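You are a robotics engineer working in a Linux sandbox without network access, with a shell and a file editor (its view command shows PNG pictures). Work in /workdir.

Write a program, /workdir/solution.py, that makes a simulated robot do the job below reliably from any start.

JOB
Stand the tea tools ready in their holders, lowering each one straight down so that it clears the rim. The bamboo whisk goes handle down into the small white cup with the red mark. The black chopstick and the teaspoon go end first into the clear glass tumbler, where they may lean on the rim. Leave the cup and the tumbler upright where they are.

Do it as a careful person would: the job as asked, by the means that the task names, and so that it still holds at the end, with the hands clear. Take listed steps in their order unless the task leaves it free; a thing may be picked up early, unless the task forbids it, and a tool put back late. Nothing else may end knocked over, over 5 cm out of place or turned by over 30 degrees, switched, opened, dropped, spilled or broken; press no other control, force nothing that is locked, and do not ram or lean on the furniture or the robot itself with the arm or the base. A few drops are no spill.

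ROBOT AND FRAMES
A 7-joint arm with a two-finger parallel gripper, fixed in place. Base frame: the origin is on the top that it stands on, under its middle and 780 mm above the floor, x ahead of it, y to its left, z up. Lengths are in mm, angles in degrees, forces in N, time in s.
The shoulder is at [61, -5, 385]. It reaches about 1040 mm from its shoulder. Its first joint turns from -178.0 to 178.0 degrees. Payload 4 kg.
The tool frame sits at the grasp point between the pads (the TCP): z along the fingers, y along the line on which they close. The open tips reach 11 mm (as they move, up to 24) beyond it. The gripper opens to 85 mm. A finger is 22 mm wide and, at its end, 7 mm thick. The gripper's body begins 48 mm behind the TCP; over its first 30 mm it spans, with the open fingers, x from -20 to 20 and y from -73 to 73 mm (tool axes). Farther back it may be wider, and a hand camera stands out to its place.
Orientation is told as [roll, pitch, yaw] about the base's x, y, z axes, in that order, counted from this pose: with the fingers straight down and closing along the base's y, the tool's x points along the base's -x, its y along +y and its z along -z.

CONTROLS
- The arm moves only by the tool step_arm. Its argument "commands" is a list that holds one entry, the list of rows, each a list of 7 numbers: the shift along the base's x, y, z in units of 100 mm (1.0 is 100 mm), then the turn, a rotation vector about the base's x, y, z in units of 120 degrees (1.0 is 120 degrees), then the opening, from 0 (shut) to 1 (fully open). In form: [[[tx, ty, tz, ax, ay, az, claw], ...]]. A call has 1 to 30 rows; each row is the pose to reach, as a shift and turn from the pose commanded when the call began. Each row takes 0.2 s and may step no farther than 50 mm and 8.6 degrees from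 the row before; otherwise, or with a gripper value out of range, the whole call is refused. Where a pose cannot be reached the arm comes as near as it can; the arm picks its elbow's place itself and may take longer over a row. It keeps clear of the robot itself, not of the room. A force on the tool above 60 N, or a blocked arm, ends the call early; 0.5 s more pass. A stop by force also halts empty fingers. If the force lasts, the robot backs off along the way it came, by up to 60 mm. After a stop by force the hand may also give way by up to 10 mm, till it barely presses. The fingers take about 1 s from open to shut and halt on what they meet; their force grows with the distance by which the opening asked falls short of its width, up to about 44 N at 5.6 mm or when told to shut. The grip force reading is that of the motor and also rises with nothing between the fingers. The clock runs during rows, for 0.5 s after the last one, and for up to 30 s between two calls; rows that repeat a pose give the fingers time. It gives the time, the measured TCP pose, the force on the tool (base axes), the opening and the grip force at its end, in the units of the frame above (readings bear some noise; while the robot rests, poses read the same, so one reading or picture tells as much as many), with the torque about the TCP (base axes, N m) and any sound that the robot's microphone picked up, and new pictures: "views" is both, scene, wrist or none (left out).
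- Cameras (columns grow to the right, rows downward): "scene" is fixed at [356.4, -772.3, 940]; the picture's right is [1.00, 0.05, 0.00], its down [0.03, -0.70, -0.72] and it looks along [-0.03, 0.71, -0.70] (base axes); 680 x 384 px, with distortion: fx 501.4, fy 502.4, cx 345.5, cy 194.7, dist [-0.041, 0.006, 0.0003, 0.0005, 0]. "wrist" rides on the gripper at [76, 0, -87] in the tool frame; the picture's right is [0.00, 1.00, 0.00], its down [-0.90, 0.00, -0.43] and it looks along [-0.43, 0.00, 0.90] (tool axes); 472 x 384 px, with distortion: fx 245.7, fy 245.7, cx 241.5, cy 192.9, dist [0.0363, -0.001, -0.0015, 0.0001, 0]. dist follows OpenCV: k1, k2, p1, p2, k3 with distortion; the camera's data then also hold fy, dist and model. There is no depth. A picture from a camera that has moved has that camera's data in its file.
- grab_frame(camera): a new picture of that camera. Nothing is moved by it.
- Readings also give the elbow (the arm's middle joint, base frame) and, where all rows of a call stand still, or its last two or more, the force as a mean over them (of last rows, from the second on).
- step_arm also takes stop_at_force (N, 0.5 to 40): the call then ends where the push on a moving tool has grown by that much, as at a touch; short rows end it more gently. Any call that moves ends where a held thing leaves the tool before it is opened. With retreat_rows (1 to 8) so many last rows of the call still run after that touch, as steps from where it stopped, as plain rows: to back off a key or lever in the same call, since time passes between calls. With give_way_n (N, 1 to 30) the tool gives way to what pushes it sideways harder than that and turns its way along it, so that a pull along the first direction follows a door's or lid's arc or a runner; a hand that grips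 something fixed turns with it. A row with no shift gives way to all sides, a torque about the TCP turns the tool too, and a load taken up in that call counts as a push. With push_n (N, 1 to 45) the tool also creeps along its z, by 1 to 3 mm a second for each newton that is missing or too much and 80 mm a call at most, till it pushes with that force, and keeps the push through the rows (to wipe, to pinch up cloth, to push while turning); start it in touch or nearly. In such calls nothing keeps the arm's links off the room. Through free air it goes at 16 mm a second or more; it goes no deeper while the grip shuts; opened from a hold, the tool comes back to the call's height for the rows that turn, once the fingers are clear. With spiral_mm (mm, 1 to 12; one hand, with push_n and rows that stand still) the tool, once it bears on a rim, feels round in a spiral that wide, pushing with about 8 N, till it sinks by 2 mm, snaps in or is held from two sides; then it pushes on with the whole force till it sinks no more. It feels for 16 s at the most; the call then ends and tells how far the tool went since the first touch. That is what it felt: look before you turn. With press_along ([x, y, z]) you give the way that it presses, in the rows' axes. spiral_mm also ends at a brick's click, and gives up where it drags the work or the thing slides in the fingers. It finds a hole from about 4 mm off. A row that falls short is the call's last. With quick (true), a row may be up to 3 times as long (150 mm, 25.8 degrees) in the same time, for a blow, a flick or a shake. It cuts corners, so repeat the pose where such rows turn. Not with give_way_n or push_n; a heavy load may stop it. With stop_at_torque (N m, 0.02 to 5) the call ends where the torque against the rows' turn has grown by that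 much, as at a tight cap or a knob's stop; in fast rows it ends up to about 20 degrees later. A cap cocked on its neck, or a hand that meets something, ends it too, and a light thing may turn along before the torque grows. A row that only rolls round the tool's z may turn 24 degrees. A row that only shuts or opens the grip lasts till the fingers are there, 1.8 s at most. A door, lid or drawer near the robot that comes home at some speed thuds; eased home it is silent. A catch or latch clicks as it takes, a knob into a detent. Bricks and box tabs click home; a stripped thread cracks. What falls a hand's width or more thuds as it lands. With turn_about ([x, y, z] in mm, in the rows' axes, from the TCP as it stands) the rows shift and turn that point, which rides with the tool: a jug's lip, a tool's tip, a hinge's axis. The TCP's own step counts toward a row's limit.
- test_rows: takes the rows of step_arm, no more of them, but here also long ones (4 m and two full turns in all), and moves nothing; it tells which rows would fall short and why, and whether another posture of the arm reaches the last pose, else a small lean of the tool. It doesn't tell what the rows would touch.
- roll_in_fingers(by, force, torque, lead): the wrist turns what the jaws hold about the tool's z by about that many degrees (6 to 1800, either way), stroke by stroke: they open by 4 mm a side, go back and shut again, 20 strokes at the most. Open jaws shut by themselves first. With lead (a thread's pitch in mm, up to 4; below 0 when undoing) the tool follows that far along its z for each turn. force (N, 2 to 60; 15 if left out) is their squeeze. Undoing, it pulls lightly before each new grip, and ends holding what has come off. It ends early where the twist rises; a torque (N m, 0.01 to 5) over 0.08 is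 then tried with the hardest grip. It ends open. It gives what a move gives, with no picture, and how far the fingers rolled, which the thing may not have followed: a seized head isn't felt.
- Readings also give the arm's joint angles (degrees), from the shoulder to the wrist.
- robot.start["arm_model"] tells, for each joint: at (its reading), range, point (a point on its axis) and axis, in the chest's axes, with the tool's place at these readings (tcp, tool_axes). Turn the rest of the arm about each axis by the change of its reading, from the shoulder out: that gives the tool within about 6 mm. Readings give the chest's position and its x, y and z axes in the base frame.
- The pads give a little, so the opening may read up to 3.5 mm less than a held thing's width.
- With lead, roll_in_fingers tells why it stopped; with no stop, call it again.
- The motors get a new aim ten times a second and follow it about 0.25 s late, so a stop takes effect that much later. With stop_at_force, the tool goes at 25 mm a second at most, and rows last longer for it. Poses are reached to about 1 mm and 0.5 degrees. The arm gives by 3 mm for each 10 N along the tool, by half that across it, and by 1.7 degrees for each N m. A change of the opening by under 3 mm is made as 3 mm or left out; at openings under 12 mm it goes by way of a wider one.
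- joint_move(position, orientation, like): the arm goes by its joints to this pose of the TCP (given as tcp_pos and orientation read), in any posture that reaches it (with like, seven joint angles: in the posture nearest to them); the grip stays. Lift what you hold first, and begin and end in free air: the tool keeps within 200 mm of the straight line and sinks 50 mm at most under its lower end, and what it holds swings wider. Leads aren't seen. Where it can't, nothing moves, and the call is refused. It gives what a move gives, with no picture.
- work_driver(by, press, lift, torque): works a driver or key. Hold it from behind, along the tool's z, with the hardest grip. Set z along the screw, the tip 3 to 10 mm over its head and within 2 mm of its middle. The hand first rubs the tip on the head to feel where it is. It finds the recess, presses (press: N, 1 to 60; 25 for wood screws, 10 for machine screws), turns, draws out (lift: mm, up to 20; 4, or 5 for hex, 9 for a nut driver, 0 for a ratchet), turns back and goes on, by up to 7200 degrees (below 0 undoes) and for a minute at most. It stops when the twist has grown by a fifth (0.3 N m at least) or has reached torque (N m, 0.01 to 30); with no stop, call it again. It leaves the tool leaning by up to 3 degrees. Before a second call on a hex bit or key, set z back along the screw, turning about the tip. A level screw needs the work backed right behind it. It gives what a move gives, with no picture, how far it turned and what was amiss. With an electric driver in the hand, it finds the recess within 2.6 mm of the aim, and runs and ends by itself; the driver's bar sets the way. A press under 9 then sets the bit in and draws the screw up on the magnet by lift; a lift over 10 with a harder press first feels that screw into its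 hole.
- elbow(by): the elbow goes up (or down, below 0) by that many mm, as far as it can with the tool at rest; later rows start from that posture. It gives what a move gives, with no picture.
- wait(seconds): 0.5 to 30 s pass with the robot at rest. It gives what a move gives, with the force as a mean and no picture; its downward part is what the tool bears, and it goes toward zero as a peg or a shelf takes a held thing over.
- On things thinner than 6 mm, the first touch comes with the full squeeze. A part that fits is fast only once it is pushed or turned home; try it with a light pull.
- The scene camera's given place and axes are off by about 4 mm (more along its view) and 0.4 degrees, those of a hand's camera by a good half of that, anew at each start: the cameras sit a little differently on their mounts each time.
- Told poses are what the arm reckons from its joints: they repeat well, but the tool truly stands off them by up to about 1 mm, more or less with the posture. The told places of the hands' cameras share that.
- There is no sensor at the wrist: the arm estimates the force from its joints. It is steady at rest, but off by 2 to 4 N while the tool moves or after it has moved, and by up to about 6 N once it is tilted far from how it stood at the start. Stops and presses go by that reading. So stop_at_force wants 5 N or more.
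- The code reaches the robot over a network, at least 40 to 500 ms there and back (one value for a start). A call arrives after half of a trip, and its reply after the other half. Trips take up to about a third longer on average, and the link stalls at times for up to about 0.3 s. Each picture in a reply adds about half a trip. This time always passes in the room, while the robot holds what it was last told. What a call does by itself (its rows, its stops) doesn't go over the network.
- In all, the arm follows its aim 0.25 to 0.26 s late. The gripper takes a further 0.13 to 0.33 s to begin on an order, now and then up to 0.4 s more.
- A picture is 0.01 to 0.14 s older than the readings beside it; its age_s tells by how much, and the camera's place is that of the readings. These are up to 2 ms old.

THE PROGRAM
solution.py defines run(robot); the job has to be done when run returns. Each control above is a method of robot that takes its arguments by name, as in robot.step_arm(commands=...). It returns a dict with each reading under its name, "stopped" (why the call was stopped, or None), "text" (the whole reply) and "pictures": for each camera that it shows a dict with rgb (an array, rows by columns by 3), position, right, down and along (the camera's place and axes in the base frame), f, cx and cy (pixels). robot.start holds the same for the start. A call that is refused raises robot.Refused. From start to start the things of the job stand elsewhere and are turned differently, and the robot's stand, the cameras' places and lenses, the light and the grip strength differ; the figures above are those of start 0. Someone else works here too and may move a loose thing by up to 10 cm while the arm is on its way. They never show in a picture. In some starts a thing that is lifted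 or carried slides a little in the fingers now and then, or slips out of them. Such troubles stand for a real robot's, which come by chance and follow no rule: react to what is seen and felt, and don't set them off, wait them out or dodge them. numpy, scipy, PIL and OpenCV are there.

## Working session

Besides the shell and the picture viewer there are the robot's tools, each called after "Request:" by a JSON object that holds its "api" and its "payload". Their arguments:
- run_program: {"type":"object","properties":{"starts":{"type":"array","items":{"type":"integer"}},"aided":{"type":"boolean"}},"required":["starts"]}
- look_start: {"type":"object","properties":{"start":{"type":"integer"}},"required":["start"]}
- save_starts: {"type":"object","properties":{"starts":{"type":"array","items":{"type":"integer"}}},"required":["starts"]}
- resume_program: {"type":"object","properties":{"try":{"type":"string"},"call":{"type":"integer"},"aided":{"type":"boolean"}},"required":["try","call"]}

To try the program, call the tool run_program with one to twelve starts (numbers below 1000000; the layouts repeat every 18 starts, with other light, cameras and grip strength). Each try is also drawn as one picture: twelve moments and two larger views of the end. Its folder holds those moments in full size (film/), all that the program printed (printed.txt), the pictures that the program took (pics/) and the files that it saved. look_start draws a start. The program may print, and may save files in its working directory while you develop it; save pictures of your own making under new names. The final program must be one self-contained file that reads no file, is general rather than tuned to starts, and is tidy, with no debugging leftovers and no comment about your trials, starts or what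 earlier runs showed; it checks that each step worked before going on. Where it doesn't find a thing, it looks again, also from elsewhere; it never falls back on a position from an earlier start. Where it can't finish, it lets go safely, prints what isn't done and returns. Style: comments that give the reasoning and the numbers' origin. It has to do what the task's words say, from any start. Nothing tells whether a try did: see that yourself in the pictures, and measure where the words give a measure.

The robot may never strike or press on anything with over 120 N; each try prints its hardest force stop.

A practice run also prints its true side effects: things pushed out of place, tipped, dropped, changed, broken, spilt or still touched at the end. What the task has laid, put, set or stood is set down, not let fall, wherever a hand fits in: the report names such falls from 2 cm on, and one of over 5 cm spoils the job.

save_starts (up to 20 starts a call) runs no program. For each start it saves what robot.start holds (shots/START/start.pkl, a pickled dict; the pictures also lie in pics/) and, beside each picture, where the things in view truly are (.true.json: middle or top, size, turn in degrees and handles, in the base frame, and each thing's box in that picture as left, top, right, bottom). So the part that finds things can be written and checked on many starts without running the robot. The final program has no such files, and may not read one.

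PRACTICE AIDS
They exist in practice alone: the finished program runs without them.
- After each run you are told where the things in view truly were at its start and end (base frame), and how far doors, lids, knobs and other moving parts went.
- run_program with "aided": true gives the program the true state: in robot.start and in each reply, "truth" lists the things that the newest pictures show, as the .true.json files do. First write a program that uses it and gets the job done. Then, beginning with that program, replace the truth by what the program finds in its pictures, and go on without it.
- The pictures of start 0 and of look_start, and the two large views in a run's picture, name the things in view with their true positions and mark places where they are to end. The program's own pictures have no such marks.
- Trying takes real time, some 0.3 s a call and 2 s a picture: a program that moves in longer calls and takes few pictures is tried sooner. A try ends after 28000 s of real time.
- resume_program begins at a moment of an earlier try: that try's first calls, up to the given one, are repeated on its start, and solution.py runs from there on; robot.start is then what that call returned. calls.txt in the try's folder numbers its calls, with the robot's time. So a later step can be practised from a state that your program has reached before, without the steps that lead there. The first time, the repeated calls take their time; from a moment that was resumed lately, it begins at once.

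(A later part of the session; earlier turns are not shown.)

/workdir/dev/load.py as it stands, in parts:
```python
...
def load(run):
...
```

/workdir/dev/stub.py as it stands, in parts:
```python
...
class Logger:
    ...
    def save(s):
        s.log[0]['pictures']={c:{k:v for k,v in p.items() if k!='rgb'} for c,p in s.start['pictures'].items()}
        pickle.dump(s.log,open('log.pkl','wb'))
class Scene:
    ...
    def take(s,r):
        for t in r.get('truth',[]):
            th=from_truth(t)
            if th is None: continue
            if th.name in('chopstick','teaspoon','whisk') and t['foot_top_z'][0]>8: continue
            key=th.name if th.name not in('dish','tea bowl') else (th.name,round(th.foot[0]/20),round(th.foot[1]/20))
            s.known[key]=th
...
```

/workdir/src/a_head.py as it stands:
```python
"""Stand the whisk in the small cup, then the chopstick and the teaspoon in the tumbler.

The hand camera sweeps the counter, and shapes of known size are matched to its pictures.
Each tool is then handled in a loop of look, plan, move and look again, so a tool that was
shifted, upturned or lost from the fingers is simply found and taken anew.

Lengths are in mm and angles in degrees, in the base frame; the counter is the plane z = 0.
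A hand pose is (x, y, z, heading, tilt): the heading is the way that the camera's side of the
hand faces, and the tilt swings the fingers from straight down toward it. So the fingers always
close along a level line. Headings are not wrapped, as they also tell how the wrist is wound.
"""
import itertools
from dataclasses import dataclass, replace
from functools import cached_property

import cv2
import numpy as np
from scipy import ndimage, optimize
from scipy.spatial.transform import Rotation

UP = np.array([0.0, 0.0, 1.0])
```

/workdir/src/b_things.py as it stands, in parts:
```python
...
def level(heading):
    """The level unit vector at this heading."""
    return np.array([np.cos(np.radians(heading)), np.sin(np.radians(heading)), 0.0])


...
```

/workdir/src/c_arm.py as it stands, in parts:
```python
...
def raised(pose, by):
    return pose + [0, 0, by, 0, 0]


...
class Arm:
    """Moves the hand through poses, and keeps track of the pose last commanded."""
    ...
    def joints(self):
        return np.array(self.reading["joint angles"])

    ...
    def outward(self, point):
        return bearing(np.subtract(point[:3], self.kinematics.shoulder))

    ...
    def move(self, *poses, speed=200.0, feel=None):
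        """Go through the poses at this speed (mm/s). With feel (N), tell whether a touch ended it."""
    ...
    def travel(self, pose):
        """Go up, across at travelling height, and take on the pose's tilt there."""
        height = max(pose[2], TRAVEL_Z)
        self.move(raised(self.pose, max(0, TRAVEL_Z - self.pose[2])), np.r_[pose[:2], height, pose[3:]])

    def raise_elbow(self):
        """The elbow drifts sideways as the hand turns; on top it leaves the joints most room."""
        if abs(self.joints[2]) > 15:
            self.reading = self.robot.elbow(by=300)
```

```bash
cd /workdir && cat dev/load.py dev/plantest.py dev/hand.py dev/mont.py; ls runs/005_start18 runs/005_start18/pics | head -100; cat runs/005_start18/notes.txt | cut -c1-200 | head -90
```

```text
import pickle,glob,cv2,sys,os,numpy as np
def load(run):
    d=glob.glob(f'/workdir/runs/{int(run):03d}_*')[0]
    L=pickle.load(open(d+'/log.pkl','rb'))
    for cam in('wrist','scene'):
        fs=sorted(glob.glob(f'{d}/pics/*_{cam}.png'),key=lambda f:int(os.path.basename(f).split('_')[0]))
        es=[r for r in L if cam in r['pictures']]
        assert len(fs)>=len(es),(d,len(fs),len(es))
        for r,f in zip(es,fs[len(fs)-len(es):]): r['pictures'][cam]['file']=f
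    for i,r in enumerate(L): r['i']=i
    return L
def pic(r,cam=None):
    cam=cam or list(r['pictures'])[0]
    p=dict(r['pictures'][cam]); p['rgb']=cv2.imread(p['file'])[:,:,::-1].copy(); return p
if __name__=='__main__':
    from mont import mont
    ims=[]
    for a in sys.argv[3:]:
        run,idx=a.split(':'); L=load(run)
        for i in idx.split(','):
            r=L[int(i)]; im=pic(r)['rgb'][:,:,::-1].copy(); cv2.putText(im,f"{run}:{i} {r['tag']}",(3,12),0,.4,(0,255,0)); ims.append(im)
    mont(ims,int(sys.argv[1]),'/workdir/dev/v.png',float(sys.argv[2]))
import json,sys
exec(''.join(open(f).read() for f in('src/a_head.py','src/b_things.py','src/c_arm.py','src/d_plan.py','dev/stub.py')))
TUM={0:(370,-93),1:(370,-190),4:(260,-286),5:(355,-155),6:(357,-155),7:(392,-126),9:(405,-119),10:(393,-103),11:(369,-154),13:(470,109),16:(350,-151),2:(375,-150),3:(390,-130),8:(390,-150),12:(385,-45),14:(385,-150),15:(385,-130),17:(375,-100)}
def scene_of(s):
    sc=Scene()
    for c in('scene','wrist'): sc.take({'truth':json.load(open(f'shots/{s}/pics/000_{c}.true.json'))['things']})
    sc.known.setdefault('cup stack',Thing('cup stack',np.array([574.,175,0]),UP)); k=sc.known['cup stack'].foot; R=Rotation.from_euler('z',-45 if s==4 else 0,degrees=True)
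    for key in [k_ for k_ in sc.known if isinstance(k_,tuple)]: del sc.known[key]
    for i,(n,x,y) in enumerate((('mixing bowl',578,-266),('dish',633,-33),('dish',699,-96),('tea bowl',685,69),('tea bowl',781,-14))):
        sc.known[n if i==0 else (n,i)]=Thing(n,k+R.apply([x-574,y-175,0]),UP)
    sc.known['tumbler']=Thing('tumbler',np.r_[TUM[s],0.],UP)
    return sc
class Fake: pass
def goto(arm,pose):
    q,room=arm.kinematics.follow(arm.joints,[arm.pose,pose]); arm.reading=dict(arm.reading); arm.reading['joint angles']=q; arm.pose=pose; return room
def home(arm,p):
    az=arm.outward(p); q=np.array([az,25,0,100,0,55,0.]); tcp,tool,_,_=arm.kinematics.forward(q)
    arm.reading=dict(arm.reading); arm.reading['joint angles']=q; arm.pose=np.r_[tcp,az,0]
    return goto(arm,np.r_[p[:2],270,az,0])
if __name__=='__main__':
  for s in map(int,sys.argv[1:]):
    r=Fake(); r.start=pickle.load(open(f'shots/{s}/start.pkl','rb')); arm=Arm(r); sc=scene_of(s)
    for name,holder in (('whisk','cup'),('chopstick','tumbler'),('teaspoon','tumbler')):
        tool=sc.known[name]; room=home(arm,tool.middle); t0=time.time()
        pl=Planner(arm,sc,tool,sc.known[holder])
        try: g,st=pl.pick()
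        except Setback as e: print(s,name,e,room,time.time()-t0); continue
        t1=time.time()-t0
        hand=g.hand(st); r1=min(goto(arm,np.r_[hand[:2],250,hand[3:]]),goto(arm,hand))
        c,route,place=pl.delivery(g,st,arm.joints)
        r2=arm.kinematics.follow(arm.joints,[g.hand(p) for p in(st,*route,place.down,place.final)])[1]
        print(f"{s:2d} {name:9s} flip {int(g.thing.flipped)} along {g.along:.0f} tilt {hand[4]:.0f} h {st[3]:.0f} gap {hand_gap(pl.points,[hand],g.spread):.0f} room {r1:.0f} | cost {c:.1f} h {place.down[3]:.0f} off {np.round(place.down[:2]-pl.holder.foot[:2])} lean {place.final[4]:.0f} top {max(p[2] for p in route):.0f} gap {hand_gap(pl.points,[g.hand(place.down)],g.spread):.0f} room {r2:.0f} t {t1:.1f}")
        sc.known[name]=g.placed(place.final)
import sys; sys.path.insert(0,'dev')
from base import *
from mont import mont
def proj(p,X):
    d=X-p['position']; z=d@p['along']; x=d@p['right']/z; y=d@p['down']/z
    k1,k2,p1,p2,k3=p['dist']; r2=x*x+y*y; k=1+k1*r2+k2*r2*r2
    return np.stack([(x*k+2*p1*x*y+p2*(r2+2*x*x))*p['f']+p['cx'],(y*k+p1*(r2+2*y*y)+2*p2*x*y)*p['fy']+p['cy']],-1)
def plane(p,o,a,b,ra,rb,s,grid=20,gamma=1):
    A,B=np.meshgrid(np.arange(ra[0],ra[1],1/s),np.arange(rb[0],rb[1],1/s))
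    uv=proj(p,o+A[...,None]*a+B[...,None]*b).astype(np.float32)
    im=cv2.remap(p['rgb'][:,:,::-1].copy(),uv[...,0],uv[...,1],cv2.INTER_CUBIC)
    im=(255*(im/255)**gamma).astype(np.uint8)
    ov=im.copy()
    for g in range(-1000,1000,grid):
        cv2.line(ov,(int((g-ra[0])*s),0),(int((g-ra[0])*s),2000),(255,255,0)); cv2.line(ov,(0,int((g-rb[0])*s)),(2000,int((g-rb[0])*s)),(255,255,0))
    im=cv2.addWeighted(im,.8,ov,.2,0)
    for g in range(-1000,1000,grid):
        cv2.putText(im,str(g),(int((g-ra[0])*s),10),0,.33,(0,255,0)); cv2.putText(im,str(g),(0,int((g-rb[0])*s)),0,.33,(0,255,0))
    return im
if __name__=='__main__':
    L=pickle.load(open('runs/003_start18/log.pkl','rb'))
    ims=[]
    for r in L:
        if 'scene' in r['pictures']:
            R=rot_of(r); p=r['pictures']['scene']
            b=R[:,0] if abs(R[:,0]@p['along'])<.5 else R[:,1]
            print(r['tcp_pos'],r['joint angles'],R.T@p['along'])
            ims.append(plane(p,np.array(r['tcp_pos']),R[:,2],b,(-340,40),(-110,120),2,gamma=.6))
    mont(ims,2,'dev/v.png')
    W=[r['pictures']['wrist'] for r in L if 'wrist' in r['pictures']]
    e=np.array([.7071,.7071,0]);n=np.array([-.7071,.7071,0]);z=np.array([0,0,1.])
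    ims=[plane(W[-3],np.array([510,42,0.]),z,e,(-20,130),(-40,40),5,10),plane(W[-4],np.array([544,-21,0.]),e,-z,(-80,80),(-40,40),5,10),plane(W[-2],np.array([544,-21,7.]),e,n,(-80,80),(-40,40),5,10),plane(W[-1],np.array([375,7,4.]),e,n,(-130,130),(-40,40),3,10)]+[cv2.resize(w['rgb'][:260,:,::-1],None,fx=1.5,fy=1.5) for w in W[-4:]]
    mont(ims,2,'dev/v2.png')
import sys,cv2,numpy as np
def mont(ims,cols,out,scale=1):
    ims=[cv2.resize(i,None,fx=scale,fy=scale,interpolation=cv2.INTER_CUBIC if scale>1 else cv2.INTER_AREA) for i in ims]
    ims=[i if i.ndim==3 else cv2.cvtColor(i,cv2.COLOR_GRAY2BGR) for i in ims]
    h=max(i.shape[0] for i in ims);w=max(i.shape[1] for i in ims)
    rows=(len(ims)+cols-1)//cols
    M=np.zeros((rows*h,cols*w,3),np.uint8)
    for k,i in enumerate(ims): M[k//cols*h:k//cols*h+i.shape[0],k%cols*w:k%cols*w+i.shape[1]]=i
    cv2.imwrite(out,M)
if __name__=='__main__':
    ims=[]
    for f in sys.argv[3:]:
        i=cv2.imread(f); cv2.putText(i,f.split('/')[-1][:-4],(3,12),0,.4,(0,255,0)); ims.append(i)
    mont(ims,int(sys.argv[1]),'/workdir/dev/v.png',float(sys.argv[2]))
runs/005_start18:
calls.txt
film
film.png
log.pkl
notes.txt
pics
printed.txt
solution.py

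runs/005_start18/pics:
000_scene.json
000_scene.png
000_wrist.json
000_wrist.png
006_wrist.json
006_wrist.png
011_wrist.json
011_wrist.png
014_wrist.json
014_wrist.png
017_wrist.json
017_wrist.png
021_wrist.json
021_wrist.png
025_wrist.json
025_wrist.png
030_wrist.json
030_wrist.png
035_wrist.json
035_wrist.png
037_scene.json
037_scene.png
042_wrist.json
042_wrist.png
045_wrist.json
045_wrist.png
053_wrist.json
053_wrist.png
056_wrist.json
056_wrist.png
060_wrist.json
060_wrist.png
063_wrist.json
063_wrist.png
064_scene.json
064_scene.png
067_wrist.json
067_wrist.png
068_scene.json
068_scene.png
080_wrist.json
080_wrist.png
084_wrist.json
084_wrist.png
089_wrist.json
089_wrist.png
092_wrist.json
092_wrist.png
102_wrist.json
102_wrist.png
106_wrist.json
106_wrist.png
113_wrist.json
113_wrist.png
116_wrist.json
116_wrist.png
117_scene.json
117_scene.png
121_wrist.json
121_wrist.png
122_scene.json
122_scene.png
135_wrist.json
135_wrist.png
140_wrist.json
140_wrist.png
143_wrist.json
143_wrist.png
148_wrist.json
148_wrist.png
158_wrist.json
158_wrist.png
161_wrist.json
161_wrist.png
168_wrist.json
168_wrist.png
178_wrist.json
178_wrist.png
181_wrist.json
181_wrist.png
190_wrist.json
190_wrist.png
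194_wrist.json
194_wrist.png
200_wrist.json
200_wrist.png
211_wrist.json
211_wrist.png
214_wrist.json
5 survey 5.1 [173.2 430.5 330.  165.    0. ] [173.1, 430.3, 329.6] F [0.5, 0.2, -1.1] w 85.2 0.1 
9 survey 10.3 [314.8 364.4 330.  145.    0. ] [314.4, 364.7, 330.0] F [0.3, 0.5, -2.0] w 85.2 0.1 
12 survey 12.5 [425.3 253.9 330.  125.    0. ] [424.6, 253.7, 329.9] F [0.5, 0.3, -1.7] w 85.2 0.2 
15 survey 14.6 [491.4 112.3 330.  105.    0. ] [490.9, 112.0, 330.3] F [1.3, -0.7, -1.5] w 85.2 0.1 
18 survey 16.7 [505.  -43.4 330.   85.    0. ] [504.6, -43.7, 330.4] F [0.9, 1.4, -2.0] w 85.2 0.0 
22 survey 20.6 [ 464.5 -194.4  330.    65.     0. ] [465.3, -193.3, 330.4] F [1.1, -0.1, -1.4] w 85.2 0.1 
26 survey 23.7 [ 374.9 -322.4  330.    45.     0. ] [374.7, -322.4, 330.9] F [-0.2, -0.9, -2.6] w 85.2 0.0 
30 survey 27.4 [ 246.9 -412.   330.    25.     0. ] [247.4, -412.0, 330.4] F [0.3, -1.2, -2.5] w 85.2 0.1 
32 survey 28.9 [ 246.9 -412.   330.    25.     0. ] [247.6, -411.7, 330.2] F [0.4, -1.1, -2.5] w 85.2 0.0 
36 look whisk 35.0 [517.2  35.  270.  -44.2   0. ] [516.8, 34.4, 270.2] F [0.7, -0.5, -1.6] w 85.2 0.1  [[510.0, 42.0, 54.0], 111.0, 0, [0.0, 108.0]]
39 look whisk 39.2 [515.6  50.3 270.   55.8   0. ] [515.3, 49.4, 270.7] F [0.0, -0.2, -0.9] w 85.2 0.0  [[510.0, 42.0, 54.0], 111.0, 0, [0.0, 108.0]]
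whisk plan False 95.0 0 [510.  42.   0.  -0.   0.] 3.4
45 hover whisk 48.8 [510.  42. 198.  -0.   0.] [510.0, 41.2, 198.2] F [1.6, 0.5, -1.5] w 80.4 0.0  [[510.0, 42.0, 54.0], 111.0, 0, [0.0, 108.0]]
48 close whisk 50.7 [510.  42. 143.  -0.   0.] [510.0, 41.6, 143.2] F [1.4, 0.6, -1.3] w 80.4 0.0  [[499.0, 53.0, 30.0], 172.0, 92, [-12.0, 73.0]]
49 down 54.3 [510.  42.  98.  -0.   0.] [510.0, 42.3, 98.4] F [0.7, 1.0, -1.0] w 80.4 0.0  [[485.0, 65.0, 20.0], 162.0, 79, [-21.0, 62.0]]
51 gripped whisk 56.3 [510.  42.  98.  -0.   0.] [509.9, 42.2, 98.3] F [0.7, 1.0, -1.0] w 53.2 0.2  [[485.0, 65.0, 20.0], 162.0, 79, [-21.0, 62.0]]
55 lifted whisk 58.2 [510.  42. 128.  -0.   0.] [510.5, 42.3, 128.7] F [0.8, -1.3, -1.5] w 53.2 0.0  [[485.0, 65.0, 20.0], 162.0, 79, [-21.0, 62.0]]
place [485. 163.   5. -30.   0.]
59 above whisk 62.7 [485. 163. 163. -30.   0.] [484.8, 162.6, 163.1] F [-0.4, -0.4, -1.2] w 53.2 0.1  [[485.0, 65.0, 20.0], 162.0, 79, [-21.0, 62.0]]
60 low 66.3 [485. 163. 111. -30.   0.] [485.0, 163.1, 111.2] F [1.4, 0.1, 0.3] w 53.2 0.1  [[485.0, 65.0, 20.0], 162.0, 79, [-21.0, 62.0]]
61 down 68.7 [485.  163.  103.5 -30.    0. ] [485.4, 163.2, 103.4] F [0.6, 0.4, -0.8] w 53.2 0.0  [[485.0, 65.0, 20.0], 162.0, 79, [-21.0, 62.0]]
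62 open 70.6 [485.  163.  103.5 -30.    0. ] [485.5, 163.2, 103.3] F [0.5, 0.4, -0.8] w 80.4 0.1  [[485.0, 65.0, 20.0], 162.0, 79, [-21.0, 62.0]]
65 left 75.0 [485. 163. 280. -30.   0.] [484.9, 163.4, 280.5] F [2.1, 0.6, -1.7] w 85.2 0.1  [[485.0, 65.0, 20.0], 162.0, 79, [-21.0, 62.0]]
69 check whisk 77.4 [493.8 158.2 270.  -28.7   0. ] [494.4, 158.5, 270.5] F [0.5, 0.7, -0.8] w 85.2 0.0  [[485.0, 65.0, 20.0], 162.0, 79, [-21.0, 62.0]]
72 check whisk 81.5 [488.2 172.5 270.   71.3   0. ] [488.1, 172.7, 270.4] F [1.1, -0.5, -1.7] w 85.2 0.1  [[485.0, 65.0, 20.0], 162.0, 79, [-21.0, 62.0]]
76 look chopstick 87.1 [381.7  -0.4 270.  -48.    0. ] [381.9, -0.2, 270.4] F [1.3, -0.3, -1.2] w 85.2 0.1  [[375.0, 7.0, 4.0], -135.0, 0, [0.0, 7.0]]
79 look chopstick 91.2 [381.2  14.9 270.   52.    0. ] [381.4, 14.7, 270.6] F [0.2, 0.6, -1.5] w 85.2 0.0  [[375.0, 7.0, 4.0], -135.0, 0, [0.0, 7.0]]
chopstick plan False 148 -70 [ 294.  -74.    3. -135.   90.] 1.2
87 hover chopstick 103.8 [ 404.3   36.3  126.3 -135.    20. ] [404.5, 36.5, 126.9] F [-0.5, -0.2, -2.3] w 26.0 0.0  [[375.0, 7.0, 4.0], -135.0, 0, [0.0, 7.0]]
90 close chopstick 105.7 [ 404.3   36.3   71.3 -135.    20. ] [404.2, 36.8, 71.2] F [0.3, 0.2, -2.1] w 26.0 0.0  [[375.0, 7.0, 4.0], -135.0, 0, [0.0, 7.0]]
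92 touch True 111.2 [ 404.5   36.4   26.7 -135.2   20. ] [404.5, 36.4, 26.7] F [0.4, 0.8, -1.9] w 26.4 0.0 stopped in row 9: the force on the tool changed by as much as was asked; the commanded pose n
94 up 112.3 [ 404.5   36.4   27.7 -135.2   20. ] [404.4, 36.2, 27.7] F [-0.3, -0.4, -2.8] w 26.4 0.1  [[375.0, 7.0, 4.0], -135.0, 0, [0.0, 7.0]]
96 gripped chopstick 114.5 [ 404.5   36.4   27.7 -135.2   20. ] [404.4, 36.3, 27.7] F [-0.4, -0.4, -2.9] w 5.6 40.9  [[375.0, 7.0, 4.0], -135.0, 0, [0.0, 7.0]]
100 lifted chopstick 116.4 [ 404.3   36.3   56.3 -135.    20. ] [404.5, 36.8, 56.9] F [-0.8, 0.6, -2.3] w 5.6 41.0  [[375.0, 7.0, 32.0], -135.0, 0, [29.0, 36.0]]
place [ 368. -105.   12. -100.   29.]
104 above chopstick 123.4 [ 363.9 -127.8  270.5 -100.   -70. ] [363.8, -127.9, 270.6] F [1.4, -0.7, -1.6] w 5.6 40.6  [[368.0, -104.0, 229.0], 59.0, 90, [114.0, 344.0]]
105 low 128.7 [ 363.9 -127.8  176.5 -100.   -70. ] [364.1, -127.4, 176.4] F [2.1, -0.1, -1.2] w 5.6 41.5  [[368.0, -104.0, 135.0], 57.0, 90, [20.0, 250.0]]
106 down 131.0 [ 363.9 -127.8  169.  -100.   -70. ] [364.4, -127.5, 169.1] F [2.4, 0.1, -1.1] w 5.6 40.9  [[368.0, -104.0, 128.0], 56.0, 90, [13.0, 243.0]]
108 leaned 133.6 [ 377.7  -49.3  161.8 -100.   -40.6] [377.6, -49.5, 161.5] F [1.6, -0.6, -0.6] w 5.6 40.7  [[377.0, -49.0, 114.0], -100.0, 61, [12.0, 216.0]]
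109 open 135.3 [ 377.7  -49.3  161.8 -100.   -40.6] [377.6, -49.6, 161.4] F [1.6, -0.6, -0.6] w 26.0 0.0  [[377.0, -51.0, 104.0], -100.0, 50, [14.0, 194.0]]
112 left 140.0 [ 370.9  -87.8  280.  -100.   -40.6] [371.2, -88.1, 279.7] F [1.3, 1.2, -1.2] w 85.2 0.1  [[377.0, -51.0, 104.0], -100.0, 50, [14.0, 194.0]]
115 check chopstick 142.5 [ 374.1 -102.1  270.   -65.8    0. ] [374.8, -102.1, 269.6] F [1.1, 0.1, -1.1] w 85.2 0.0  [[377.0, -51.0, 104.0], -100.0, 50, [14.0, 194.0]]
119 check chopstick 147.7 [378.3 -87.4 270.   34.2   0. ] [378.4, -87.4, 270.0] F [1.1, 0.0, -1.5] w 85.2 0.1  [[377.0, -51.0, 104.0], -100.0, 50, [14.0, 194.0]]
122 look teaspoon 151.4 [549.1 -29.9 270.  -52.1   0. ] [549.9, -29.5, 269.7] F [0.6, 0.2, -0.7] w 85.2 0.0  [[543.0, -22.0, 7.0], -132.0, 18, [-4.0, 19.0], [[556.0, -8.0, 7.0]]]
126 look teaspoon 156.9 [549.7 -14.6 270.   47.9   0. ] [550.1, -14.7, 269.8] F [1.1, 0.0, -0.5] w 85.2 0.1  [[543.0, -22.0, 7.0], -132.0, 18, [-4.0, 19.0], [[556.0, -8.0, 7.0]]]
teaspoon plan False 108 -80 [ 496.  -74.    7. -132.   90.] 13.3
134 hover teaspoon 181.5 [ 570.6    8.7  125.5 -132.    10. ] [570.7, 8.2, 124.7] F [0.4, 0.1, -1.7] w 25.7 0.1  [[543.0, -22.0, 7.0], -132.0, 18, [-4.0, 19.0], [[556.0, -8.0, 7.0]]]
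137 close teaspoon 183.4 [ 570.6    8.7   70.5 -132.    10. ] [571.0, 8.7, 70.7] F [1.2, -0.5, -1.8] w 25.7 0.0  [[543.0, -22.0, 7.0], -132.0, 18, [-4.0, 19.0], [[556.0, -8.0, 7.0]]]
139 touch True 188.7 [ 570.7    8.4   26.2 -131.7   10.1] [570.7, 8.4, 26.2] F [-1.2, -0.2, -1.2] w 25.7 0.1 stopped in row 7: the force on the tool changed by as much as was asked; the commanded pose
141 up 189.8 [ 570.7    8.4   27.2 -131.7   10.1] [570.6, 8.0, 27.3] F [-0.1, 0.6, -1.9] w 25.7 0.1  [[543.0, -22.0, 7.0], -132.0, 18, [-4.0, 19.0], [[556.0, -8.0, 7.0]]]
143 gripped teaspoon 191.9 [ 570.7    8.4   27.2 -131.7   10.1] [572.7, 8.6, 32.1] F [-0.4, 0.0, 5.8] w 2.0 36.7  [[545.0, -23.0, 10.0], -123.0, 58, [-9.0, 28.0], [[556.0, -7.0, 9.0]]]
145 setback the move ended early (stopped in row 3: the held thing left the tool; the commanded pose is now the measured one) 193.7 [ 570.6    8.4   53.5 -132.2    9.9] [570.6, 8.4, 53.5] F [0.3, -1.4
152 look teaspoon 205.5 [551.1 -30.9 270.  -52.2   0. ] [551.0, -31.0, 269.9] F [0.9, 0.8, -1.7] w 85.2 0.0  [[551.0, -26.0, 7.0], -119.0, 18, [-4.0, 19.0], [[560.0, -9.0, 7.0]]]
155 look teaspoon 209.6 [551.7 -15.6 270.   47.8   0. ] [552.1, -16.0, 270.1] F [2.8, -1.0, -0.4] w 85.2 0.1  [[551.0, -26.0, 7.0], -119.0, 18, [-4.0, 19.0], [[560.0, -9.0, 7.0]]]
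teaspoon plan False 108 -80 [ 517.  -87.    7. -119.   90.] 12.2
163 hover teaspoon 232.5 [ 571.    10.1  125.5 -119.    10. ] [571.1, 9.8, 125.4] F [0.0, 0.2, -0.8] w 26.0 0.0  [[551.0, -26.0, 7.0], -119.0, 18, [-4.0, 19.0], [[560.0, -9.0, 7.0]]]
166 close teaspoon 234.4 [ 571.    10.1   70.5 -119.    10. ] [570.5, 10.1, 70.3] F [1.1, -0.5, -2.8] w 26.0 0.0  [[551.0, -26.0, 7.0], -119.0, 18, [-4.0, 19.0], [[560.0, -9.0, 7.0]]]
168 touch True 239.8 [ 570.8   10.1   26.  -119.    10. ] [570.8, 10.1, 26.0] F [2.0, -0.9, -1.0] w 26.0 0.0 stopped in row 9: the force on the tool changed by as much as was asked; the commanded pose
170 up 241.0 [ 570.8   10.1   27.  -119.    10. ] [570.7, 10.1, 27.2] F [1.6, -1.0, -2.7] w 26.0 0.0  [[551.0, -26.0, 7.0], -119.0, 18, [-4.0, 19.0], [[560.0, -9.0, 7.0]]]
172 gripped teaspoon 242.9 [ 570.8   10.1   27.  -119.    10. ] [572.6, 10.6, 31.8] F [-0.9, 0.0, 6.5] w 2.4 36.6  [[553.0, -26.0, 10.0], -111.0, 60, [-9.0, 29.0], [[560.0, -8.0, 9.0]]]
174 setback the move ended early (stopped in row 3: the held thing left the tool; the commanded pose is now the measured one) 244.7 [ 570.8   10.2   55.  -119.     9.9] [570.8, 10.2, 55.0] F [0.4, -0.
182 look teaspoon 255.2 [559.1 -33.9 270.  -52.5   0. ] [559.6, -33.4, 269.9] F [1.3, 0.7, -2.6] w 85.2 0.0  [[545.0, -27.0, 7.0], -105.0, 13, [-3.0, 18.0], [[550.0, -8.0, 7.0]]]
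185 look teaspoon 259.4 [559.8 -18.6 270.   47.5   0. ] [559.7, -18.2, 269.7] F [1.0, 0.1, -1.1] w 85.2 0.0  [[545.0, -27.0, 7.0], -105.0, 13, [-3.0, 18.0], [[550.0, -8.0, 7.0]]]
teaspoon plan False 108 -70 [ 527.  -95.    7. -105.   90.] 12.4
193 hover teaspoon 282.6 [ 556.7   16.5  126.3 -105.    20. ] [556.3, 16.5, 126.0] F [0.9, -0.5, -2.1] w 26.0 0.0  [[545.0, -27.0, 7.0], -105.0, 13, [-3.0, 18.0], [[550.0, -8.0, 7.0]]]
196 close teaspoon 284.5 [ 556.7   16.5   71.3 -105.    20. ] [557.1, 16.2, 70.5] F [0.7, -1.3, -1.6] w 26.4 0.1  [[545.0, -27.0, 7.0], -105.0, 13, [-3.0, 18.0], [[550.0, -8.0, 7.0]]]
198 touch True 289.8 [ 556.1   16.8   26.9 -104.8   20.1] [556.1, 16.8, 26.9] F [1.2, -0.8, -1.1] w 26.0 0.0 stopped in row 8: the force on the tool changed by as much as was asked; the commanded pose
200 up 291.0 [ 556.1   16.8   27.9 -104.8   20.1] [556.2, 16.7, 27.9] F [0.4, -0.2, -2.2] w 26.4 0.0  [[545.0, -27.0, 7.0], -105.0, 13, [-3.0, 18.0], [[550.0, -8.0, 7.0]]]
202 gripped teaspoon 293.1 [ 556.1   16.8   27.9 -104.8   20.1] [558.0, 17.3, 31.2] F [0.8, -0.8, 4.0] w 2.4 37.5  [[543.0, -25.0, 10.0], -115.0, 88, [-10.0, 31.0], [[551.0, -8.0, 9.0]]]
206 lifted teaspoon 295.0 [ 556.7   16.5   56.3 -105.    20. ] [556.9, 16.4, 56.4] F [1.8, 0.1, -3.2] w 2.4 37.1  [[541.0, -26.0, 35.0], -116.0, 88, [15.0, 56.0], [[549.0, -9.0, 34.0]]]
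place [ 370.  -93.   12. -100.    0.]
210 above teaspoon 301.2 [ 366.6 -112.   229.  -100.   -70. ] [366.5, -112.5, 229.1] F [2.6, -0.4, 0.2] w 2.4 36.5  [[367.0, -92.0, 184.0], -165.0, 100, [113.0, 255.0], [[370.0, -91.0, 204.0]]]
211 low 306.5 [ 366.6 -112.   135.  -100.   -70. ] [367.1, -111.8, 134.5] F [2.8, 0.3, -1.0] w 2.4 36.6  [[367.0, -91.0, 90.0], -165.0, 100, [19.0, 161.0], [[371.0, -90.0, 109.0]]]
212 down 308.8 [ 366.6 -112.   127.5 -100.   -70. ] [367.0, -112.2, 127.4] F [3.0, -1.5, -1.4] w 2.4 37.0  [[367.0, -91.0, 83.0], -165.0, 100, [12.0, 154.0], [[370.0, -90.0, 102.0]]]
213 open 310.7 [ 366.6 -112.   127.5 -100.   -70. ] [367.0, -112.1, 127.3] F [3.1, -1.4, -1.5] w 26.0 0.1  [[367.0, -92.0, 81.0], -167.0, 101, [10.0, 152.0], [[371.0, -91.0, 100.0]]]
216 left 316.4 [ 356.9 -167.5  280.  -100.   -70. ] [357.5, -167.9, 279.6] F [3.0, 0.1, -1.3] w 85.2 0.0  [[367.0, -92.0, 81.0], -167.0, 101, [10.0, 152.0], [[371.0, -91.0, 100.0]]]
219 check teaspoon 319.6 [ 374.1 -102.1  270.   -65.8    0. ] [374.8, -102.7, 270.0] F [0.3, -0.1, -0.8] w 85.2 0.0  [[367.0, -92.0, 81.0], -167.0, 101, [10.0, 152.0], [[371.0, -91.0, 100.0]]]
222 check teaspoon 323.7 [378.3 -87.4 270.   34.2   0. ] [379.2, -88.2, 269.7] F [0.5, 0.2, -1.0] w 85.2 0.0  [[367.0, -92.0, 81.0], -167.0, 101, [10.0, 152.0], [[371.0, -91.0, 100.0]]]
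```

View /workdir/start0/pics/000_scene.png

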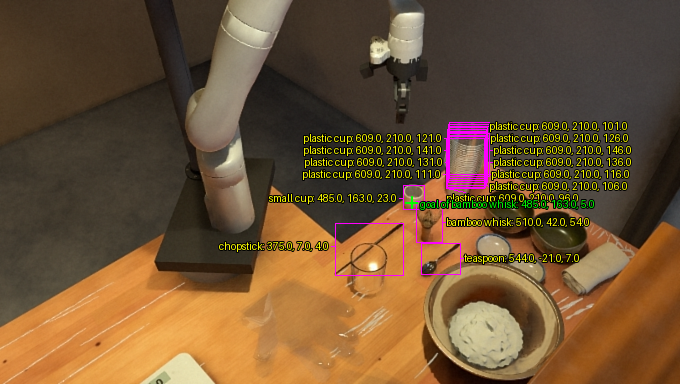

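View /workdir/dev/m0.png

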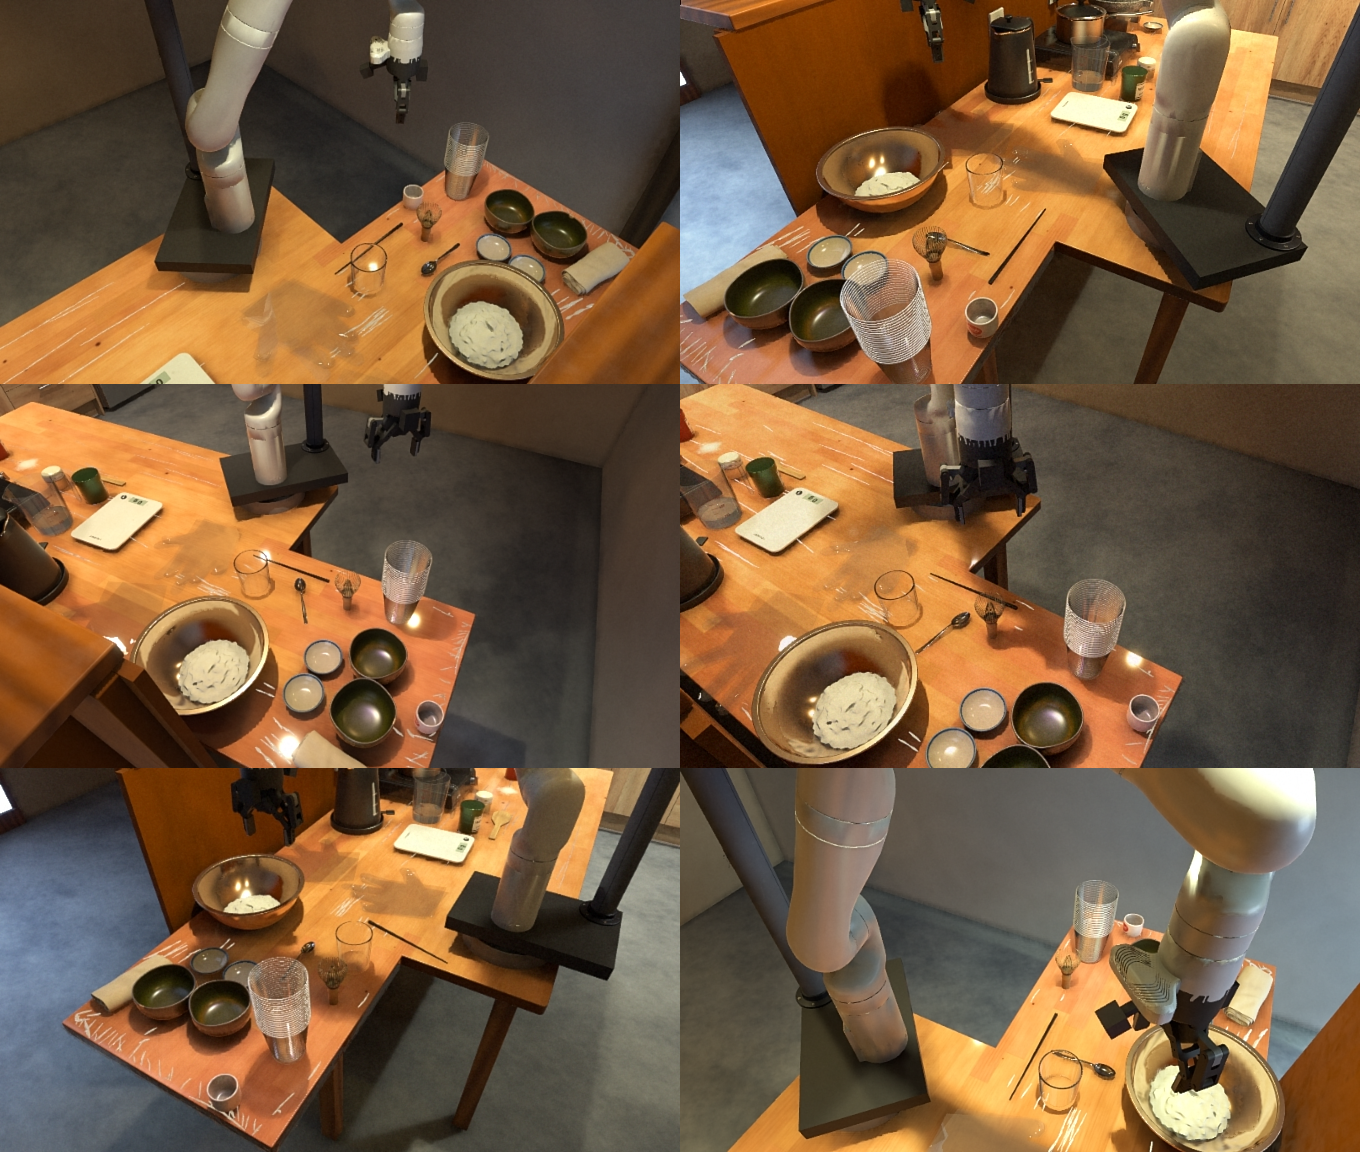

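```bash
cd /workdir && python3 dev/load.py 4 0.85 5:5,9,12,15,18,22,26,30,36,39,45,48,69,72,115,119 && time python3 dev/plantest.py 0 3 5 13
```

```text
 0 whisk     flip 0 along 95 tilt 0 h -0 gap 22 room 39 | cost 2.7 h -30 off [0. 0.] lean 0 top 65 gap 22 room 40 t 4.1
 0 chopstick flip 0 along 148 tilt 20 h -135 gap 22 room 20 | cost 0.8 h -100 off [ -2. -12.] lean 29 top 114 gap 22 room 13 t 1.5
 0 teaspoon  flip 0 along 108 tilt 10 h -135 gap 18 room 45 | cost 15.0 h -120 off [0. 0.] lean 0 top 114 gap 15 room 19 t 16.3
 3 whisk     flip 0 along 95 tilt 10 h -0 gap 22 room 26 | cost 2.0 h -0 off [0. 0.] lean 0 top 85 gap 22 room 26 t 3.2
 3 chopstick flip 0 along 160 tilt 30 h -130 gap 22 room 18 | cost 3.6 h -120 off [ -6. -10.] lean 29 top 114 gap 22 room 18 t 14.6
3 teaspoon there is no clear way to take it to its place 41.00990437023903 0.07139372825622559
 5 whisk     flip 0 along 95 tilt -10 h -100 gap 22 room 31 | cost 3.0 h -90 off [0. 0.] lean 0 top 85 gap 22 room 30 t 6.9
 5 chopstick flip 0 along 172 tilt 30 h -135 gap 22 room 15 | cost 0.5 h -120 off [ -6. -10.] lean 29 top 114 gap 22 room 18 t 1.0
5 teaspoon there is no clear way to take it to its place 34.74292722163598 0.07112503051757812
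13 whisk there is no clear way to take it to its place 34.10696220184884 1.2271015644073486
13 chopstick flip 1 along 160 tilt 30 h 135 gap 22 room 27 | cost 0.6 h 120 off [0. 0.] lean 22 top 114 gap 22 room 29 t 4.3
13 teaspoon  flip 1 along 84 tilt 40 h -25 gap 11 room 32 | cost 17.3 h 120 off [-6. 10.] lean 18 top 134 gap 6 room 23 t 17.8
real	1m24.006s
user	1m23.882s
sys	0m0.204s
```

View /workdir/dev/v.png

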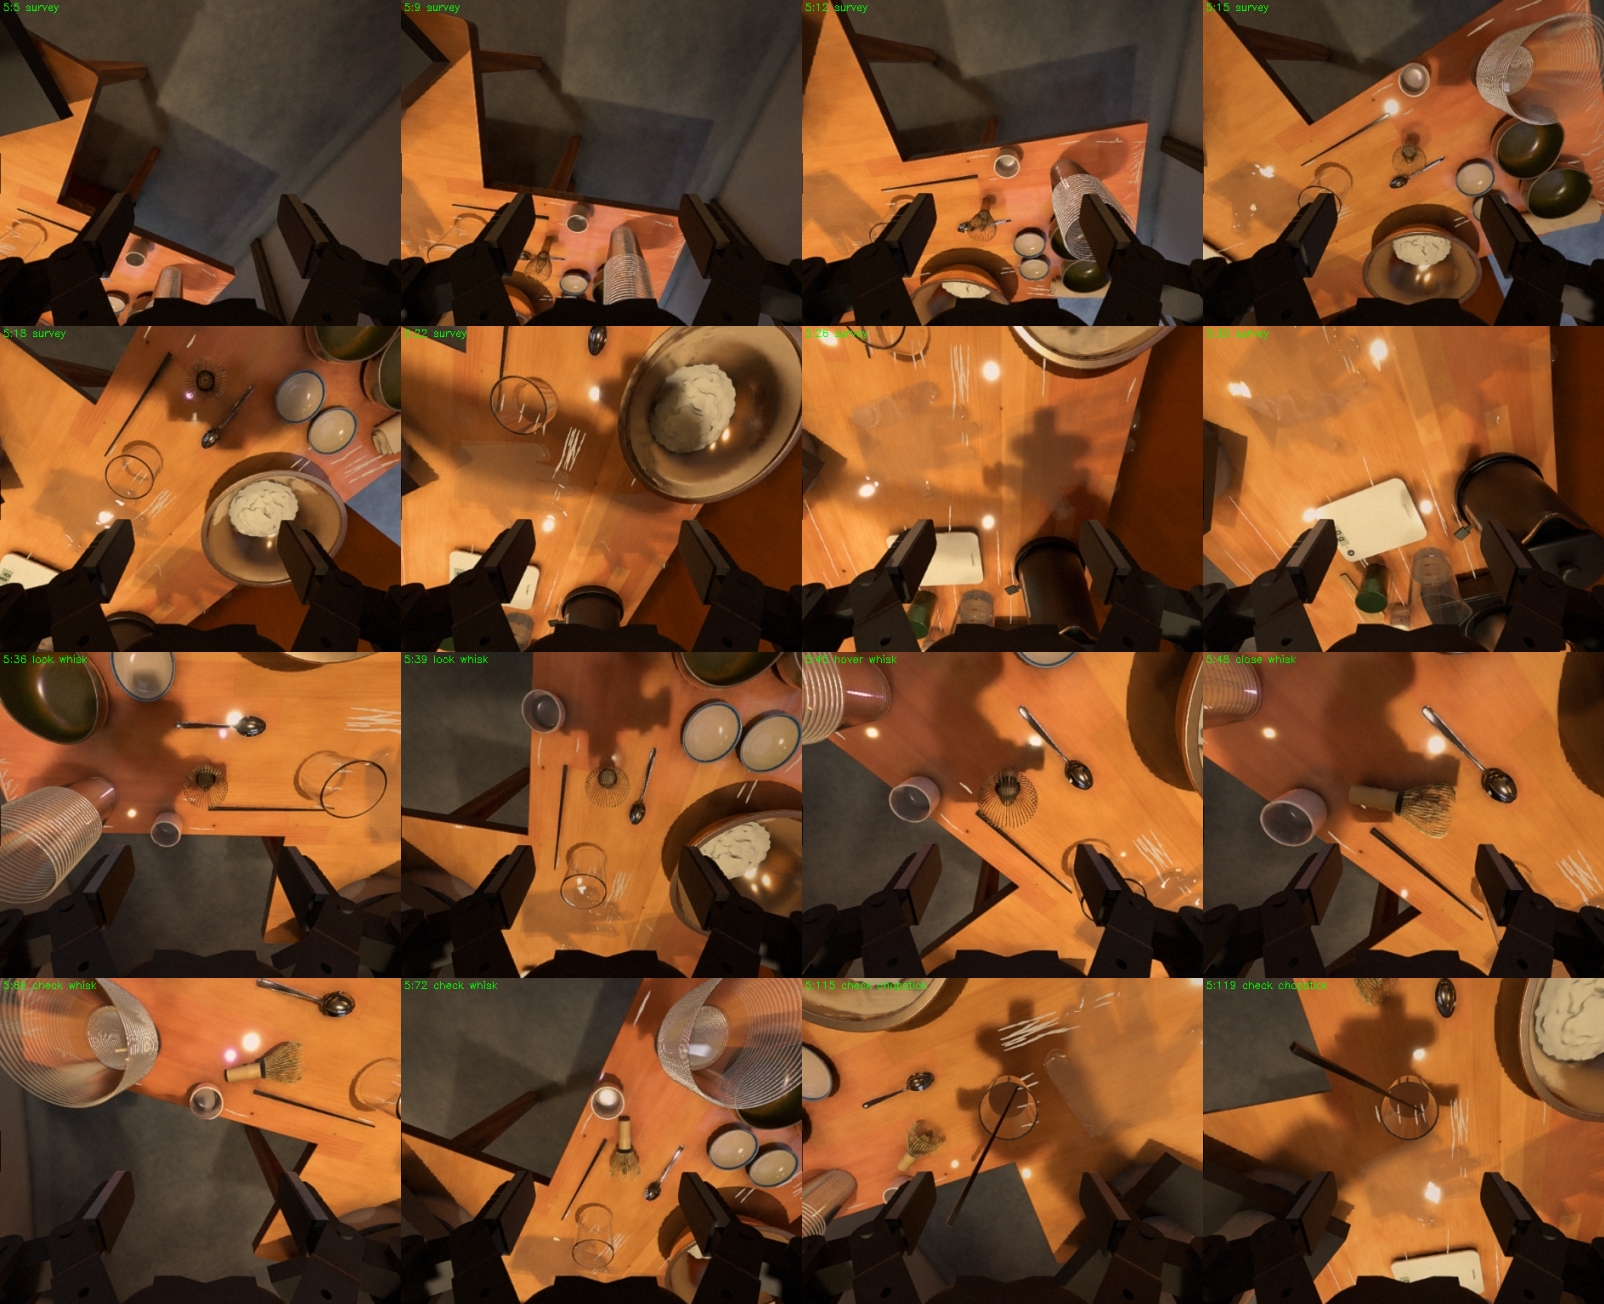

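```bash
cd /workdir && cat > dev/survey_run.py <<'EOF'
def run(robot):
    robot=Logger(robot)
    try: job(robot)
    finally: robot.save()
def job(robot):
    arm=Arm(robot); sc=Scene(); sc.take(robot.start)
    def shot(tag,cams=('wrist',)):
        robot.tag=tag
        for c in cams: r=robot.grab_frame(camera=c); sc.take(r)
    sign=np.sign(arm.joints[6])
    arm.move(raised(arm.pose,330-arm.pose[2]))
    for az in sign*np.arange(60,-61,-20)+sign*5:
        arm.move(np.r_[(arm.kinematics.shoulder+470*level(az))[:2],330,az+90*sign,0]); shot('survey')
        arm.raise_elbow()
    shot('survey',('scene',))
    def look(p,tag,z=270):
        r=np.linalg.norm((p-arm.kinematics.shoulder)[:2]); p=p-max(0,r-660)*level(arm.outward(p))
        for off in (-50,50) if arm.joints[6]<0 else (50,-50):
            h=arm.outward(p)+off
            try: arm.travel(np.r_[(p+10*level(h))[:2],z,h,0]); arm.raise_elbow(); shot(tag)
            except Setback as e: print(tag,e)
    for n in('tumbler','teaspoon','chopstick','whisk','cup stack','cup'):
        if n in sc.known: look(sc.known[n].middle,'look '+n,310 if n=='cup stack' else 270)
        else: print('no',n)
EOF
cat src/a_head.py src/b_things.py src/c_arm.py src/d_plan.py dev/stub.py dev/survey_run.py > solution.py; python3 - <<'EOF'
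import json,glob,collections
c=collections.Counter()
for f in glob.glob('/workdir/shots/*/pics/*.true.json'):
    for t in json.load(open(f))['things']: c[t['name']]+=1
print(c)
EOF
```

```text
Counter({'plastic cup': 292, 'bamboo whisk': 36, 'sake cup': 36, 'teaspoon': 36, 'chopstick': 36, 'plastic glove': 32, 'tumbler': 26, 'small dish': 16, 'steel mixing bowl': 14, 'tea bowl': 6, 'kettle lid': 4, 'small cup': 2})
```

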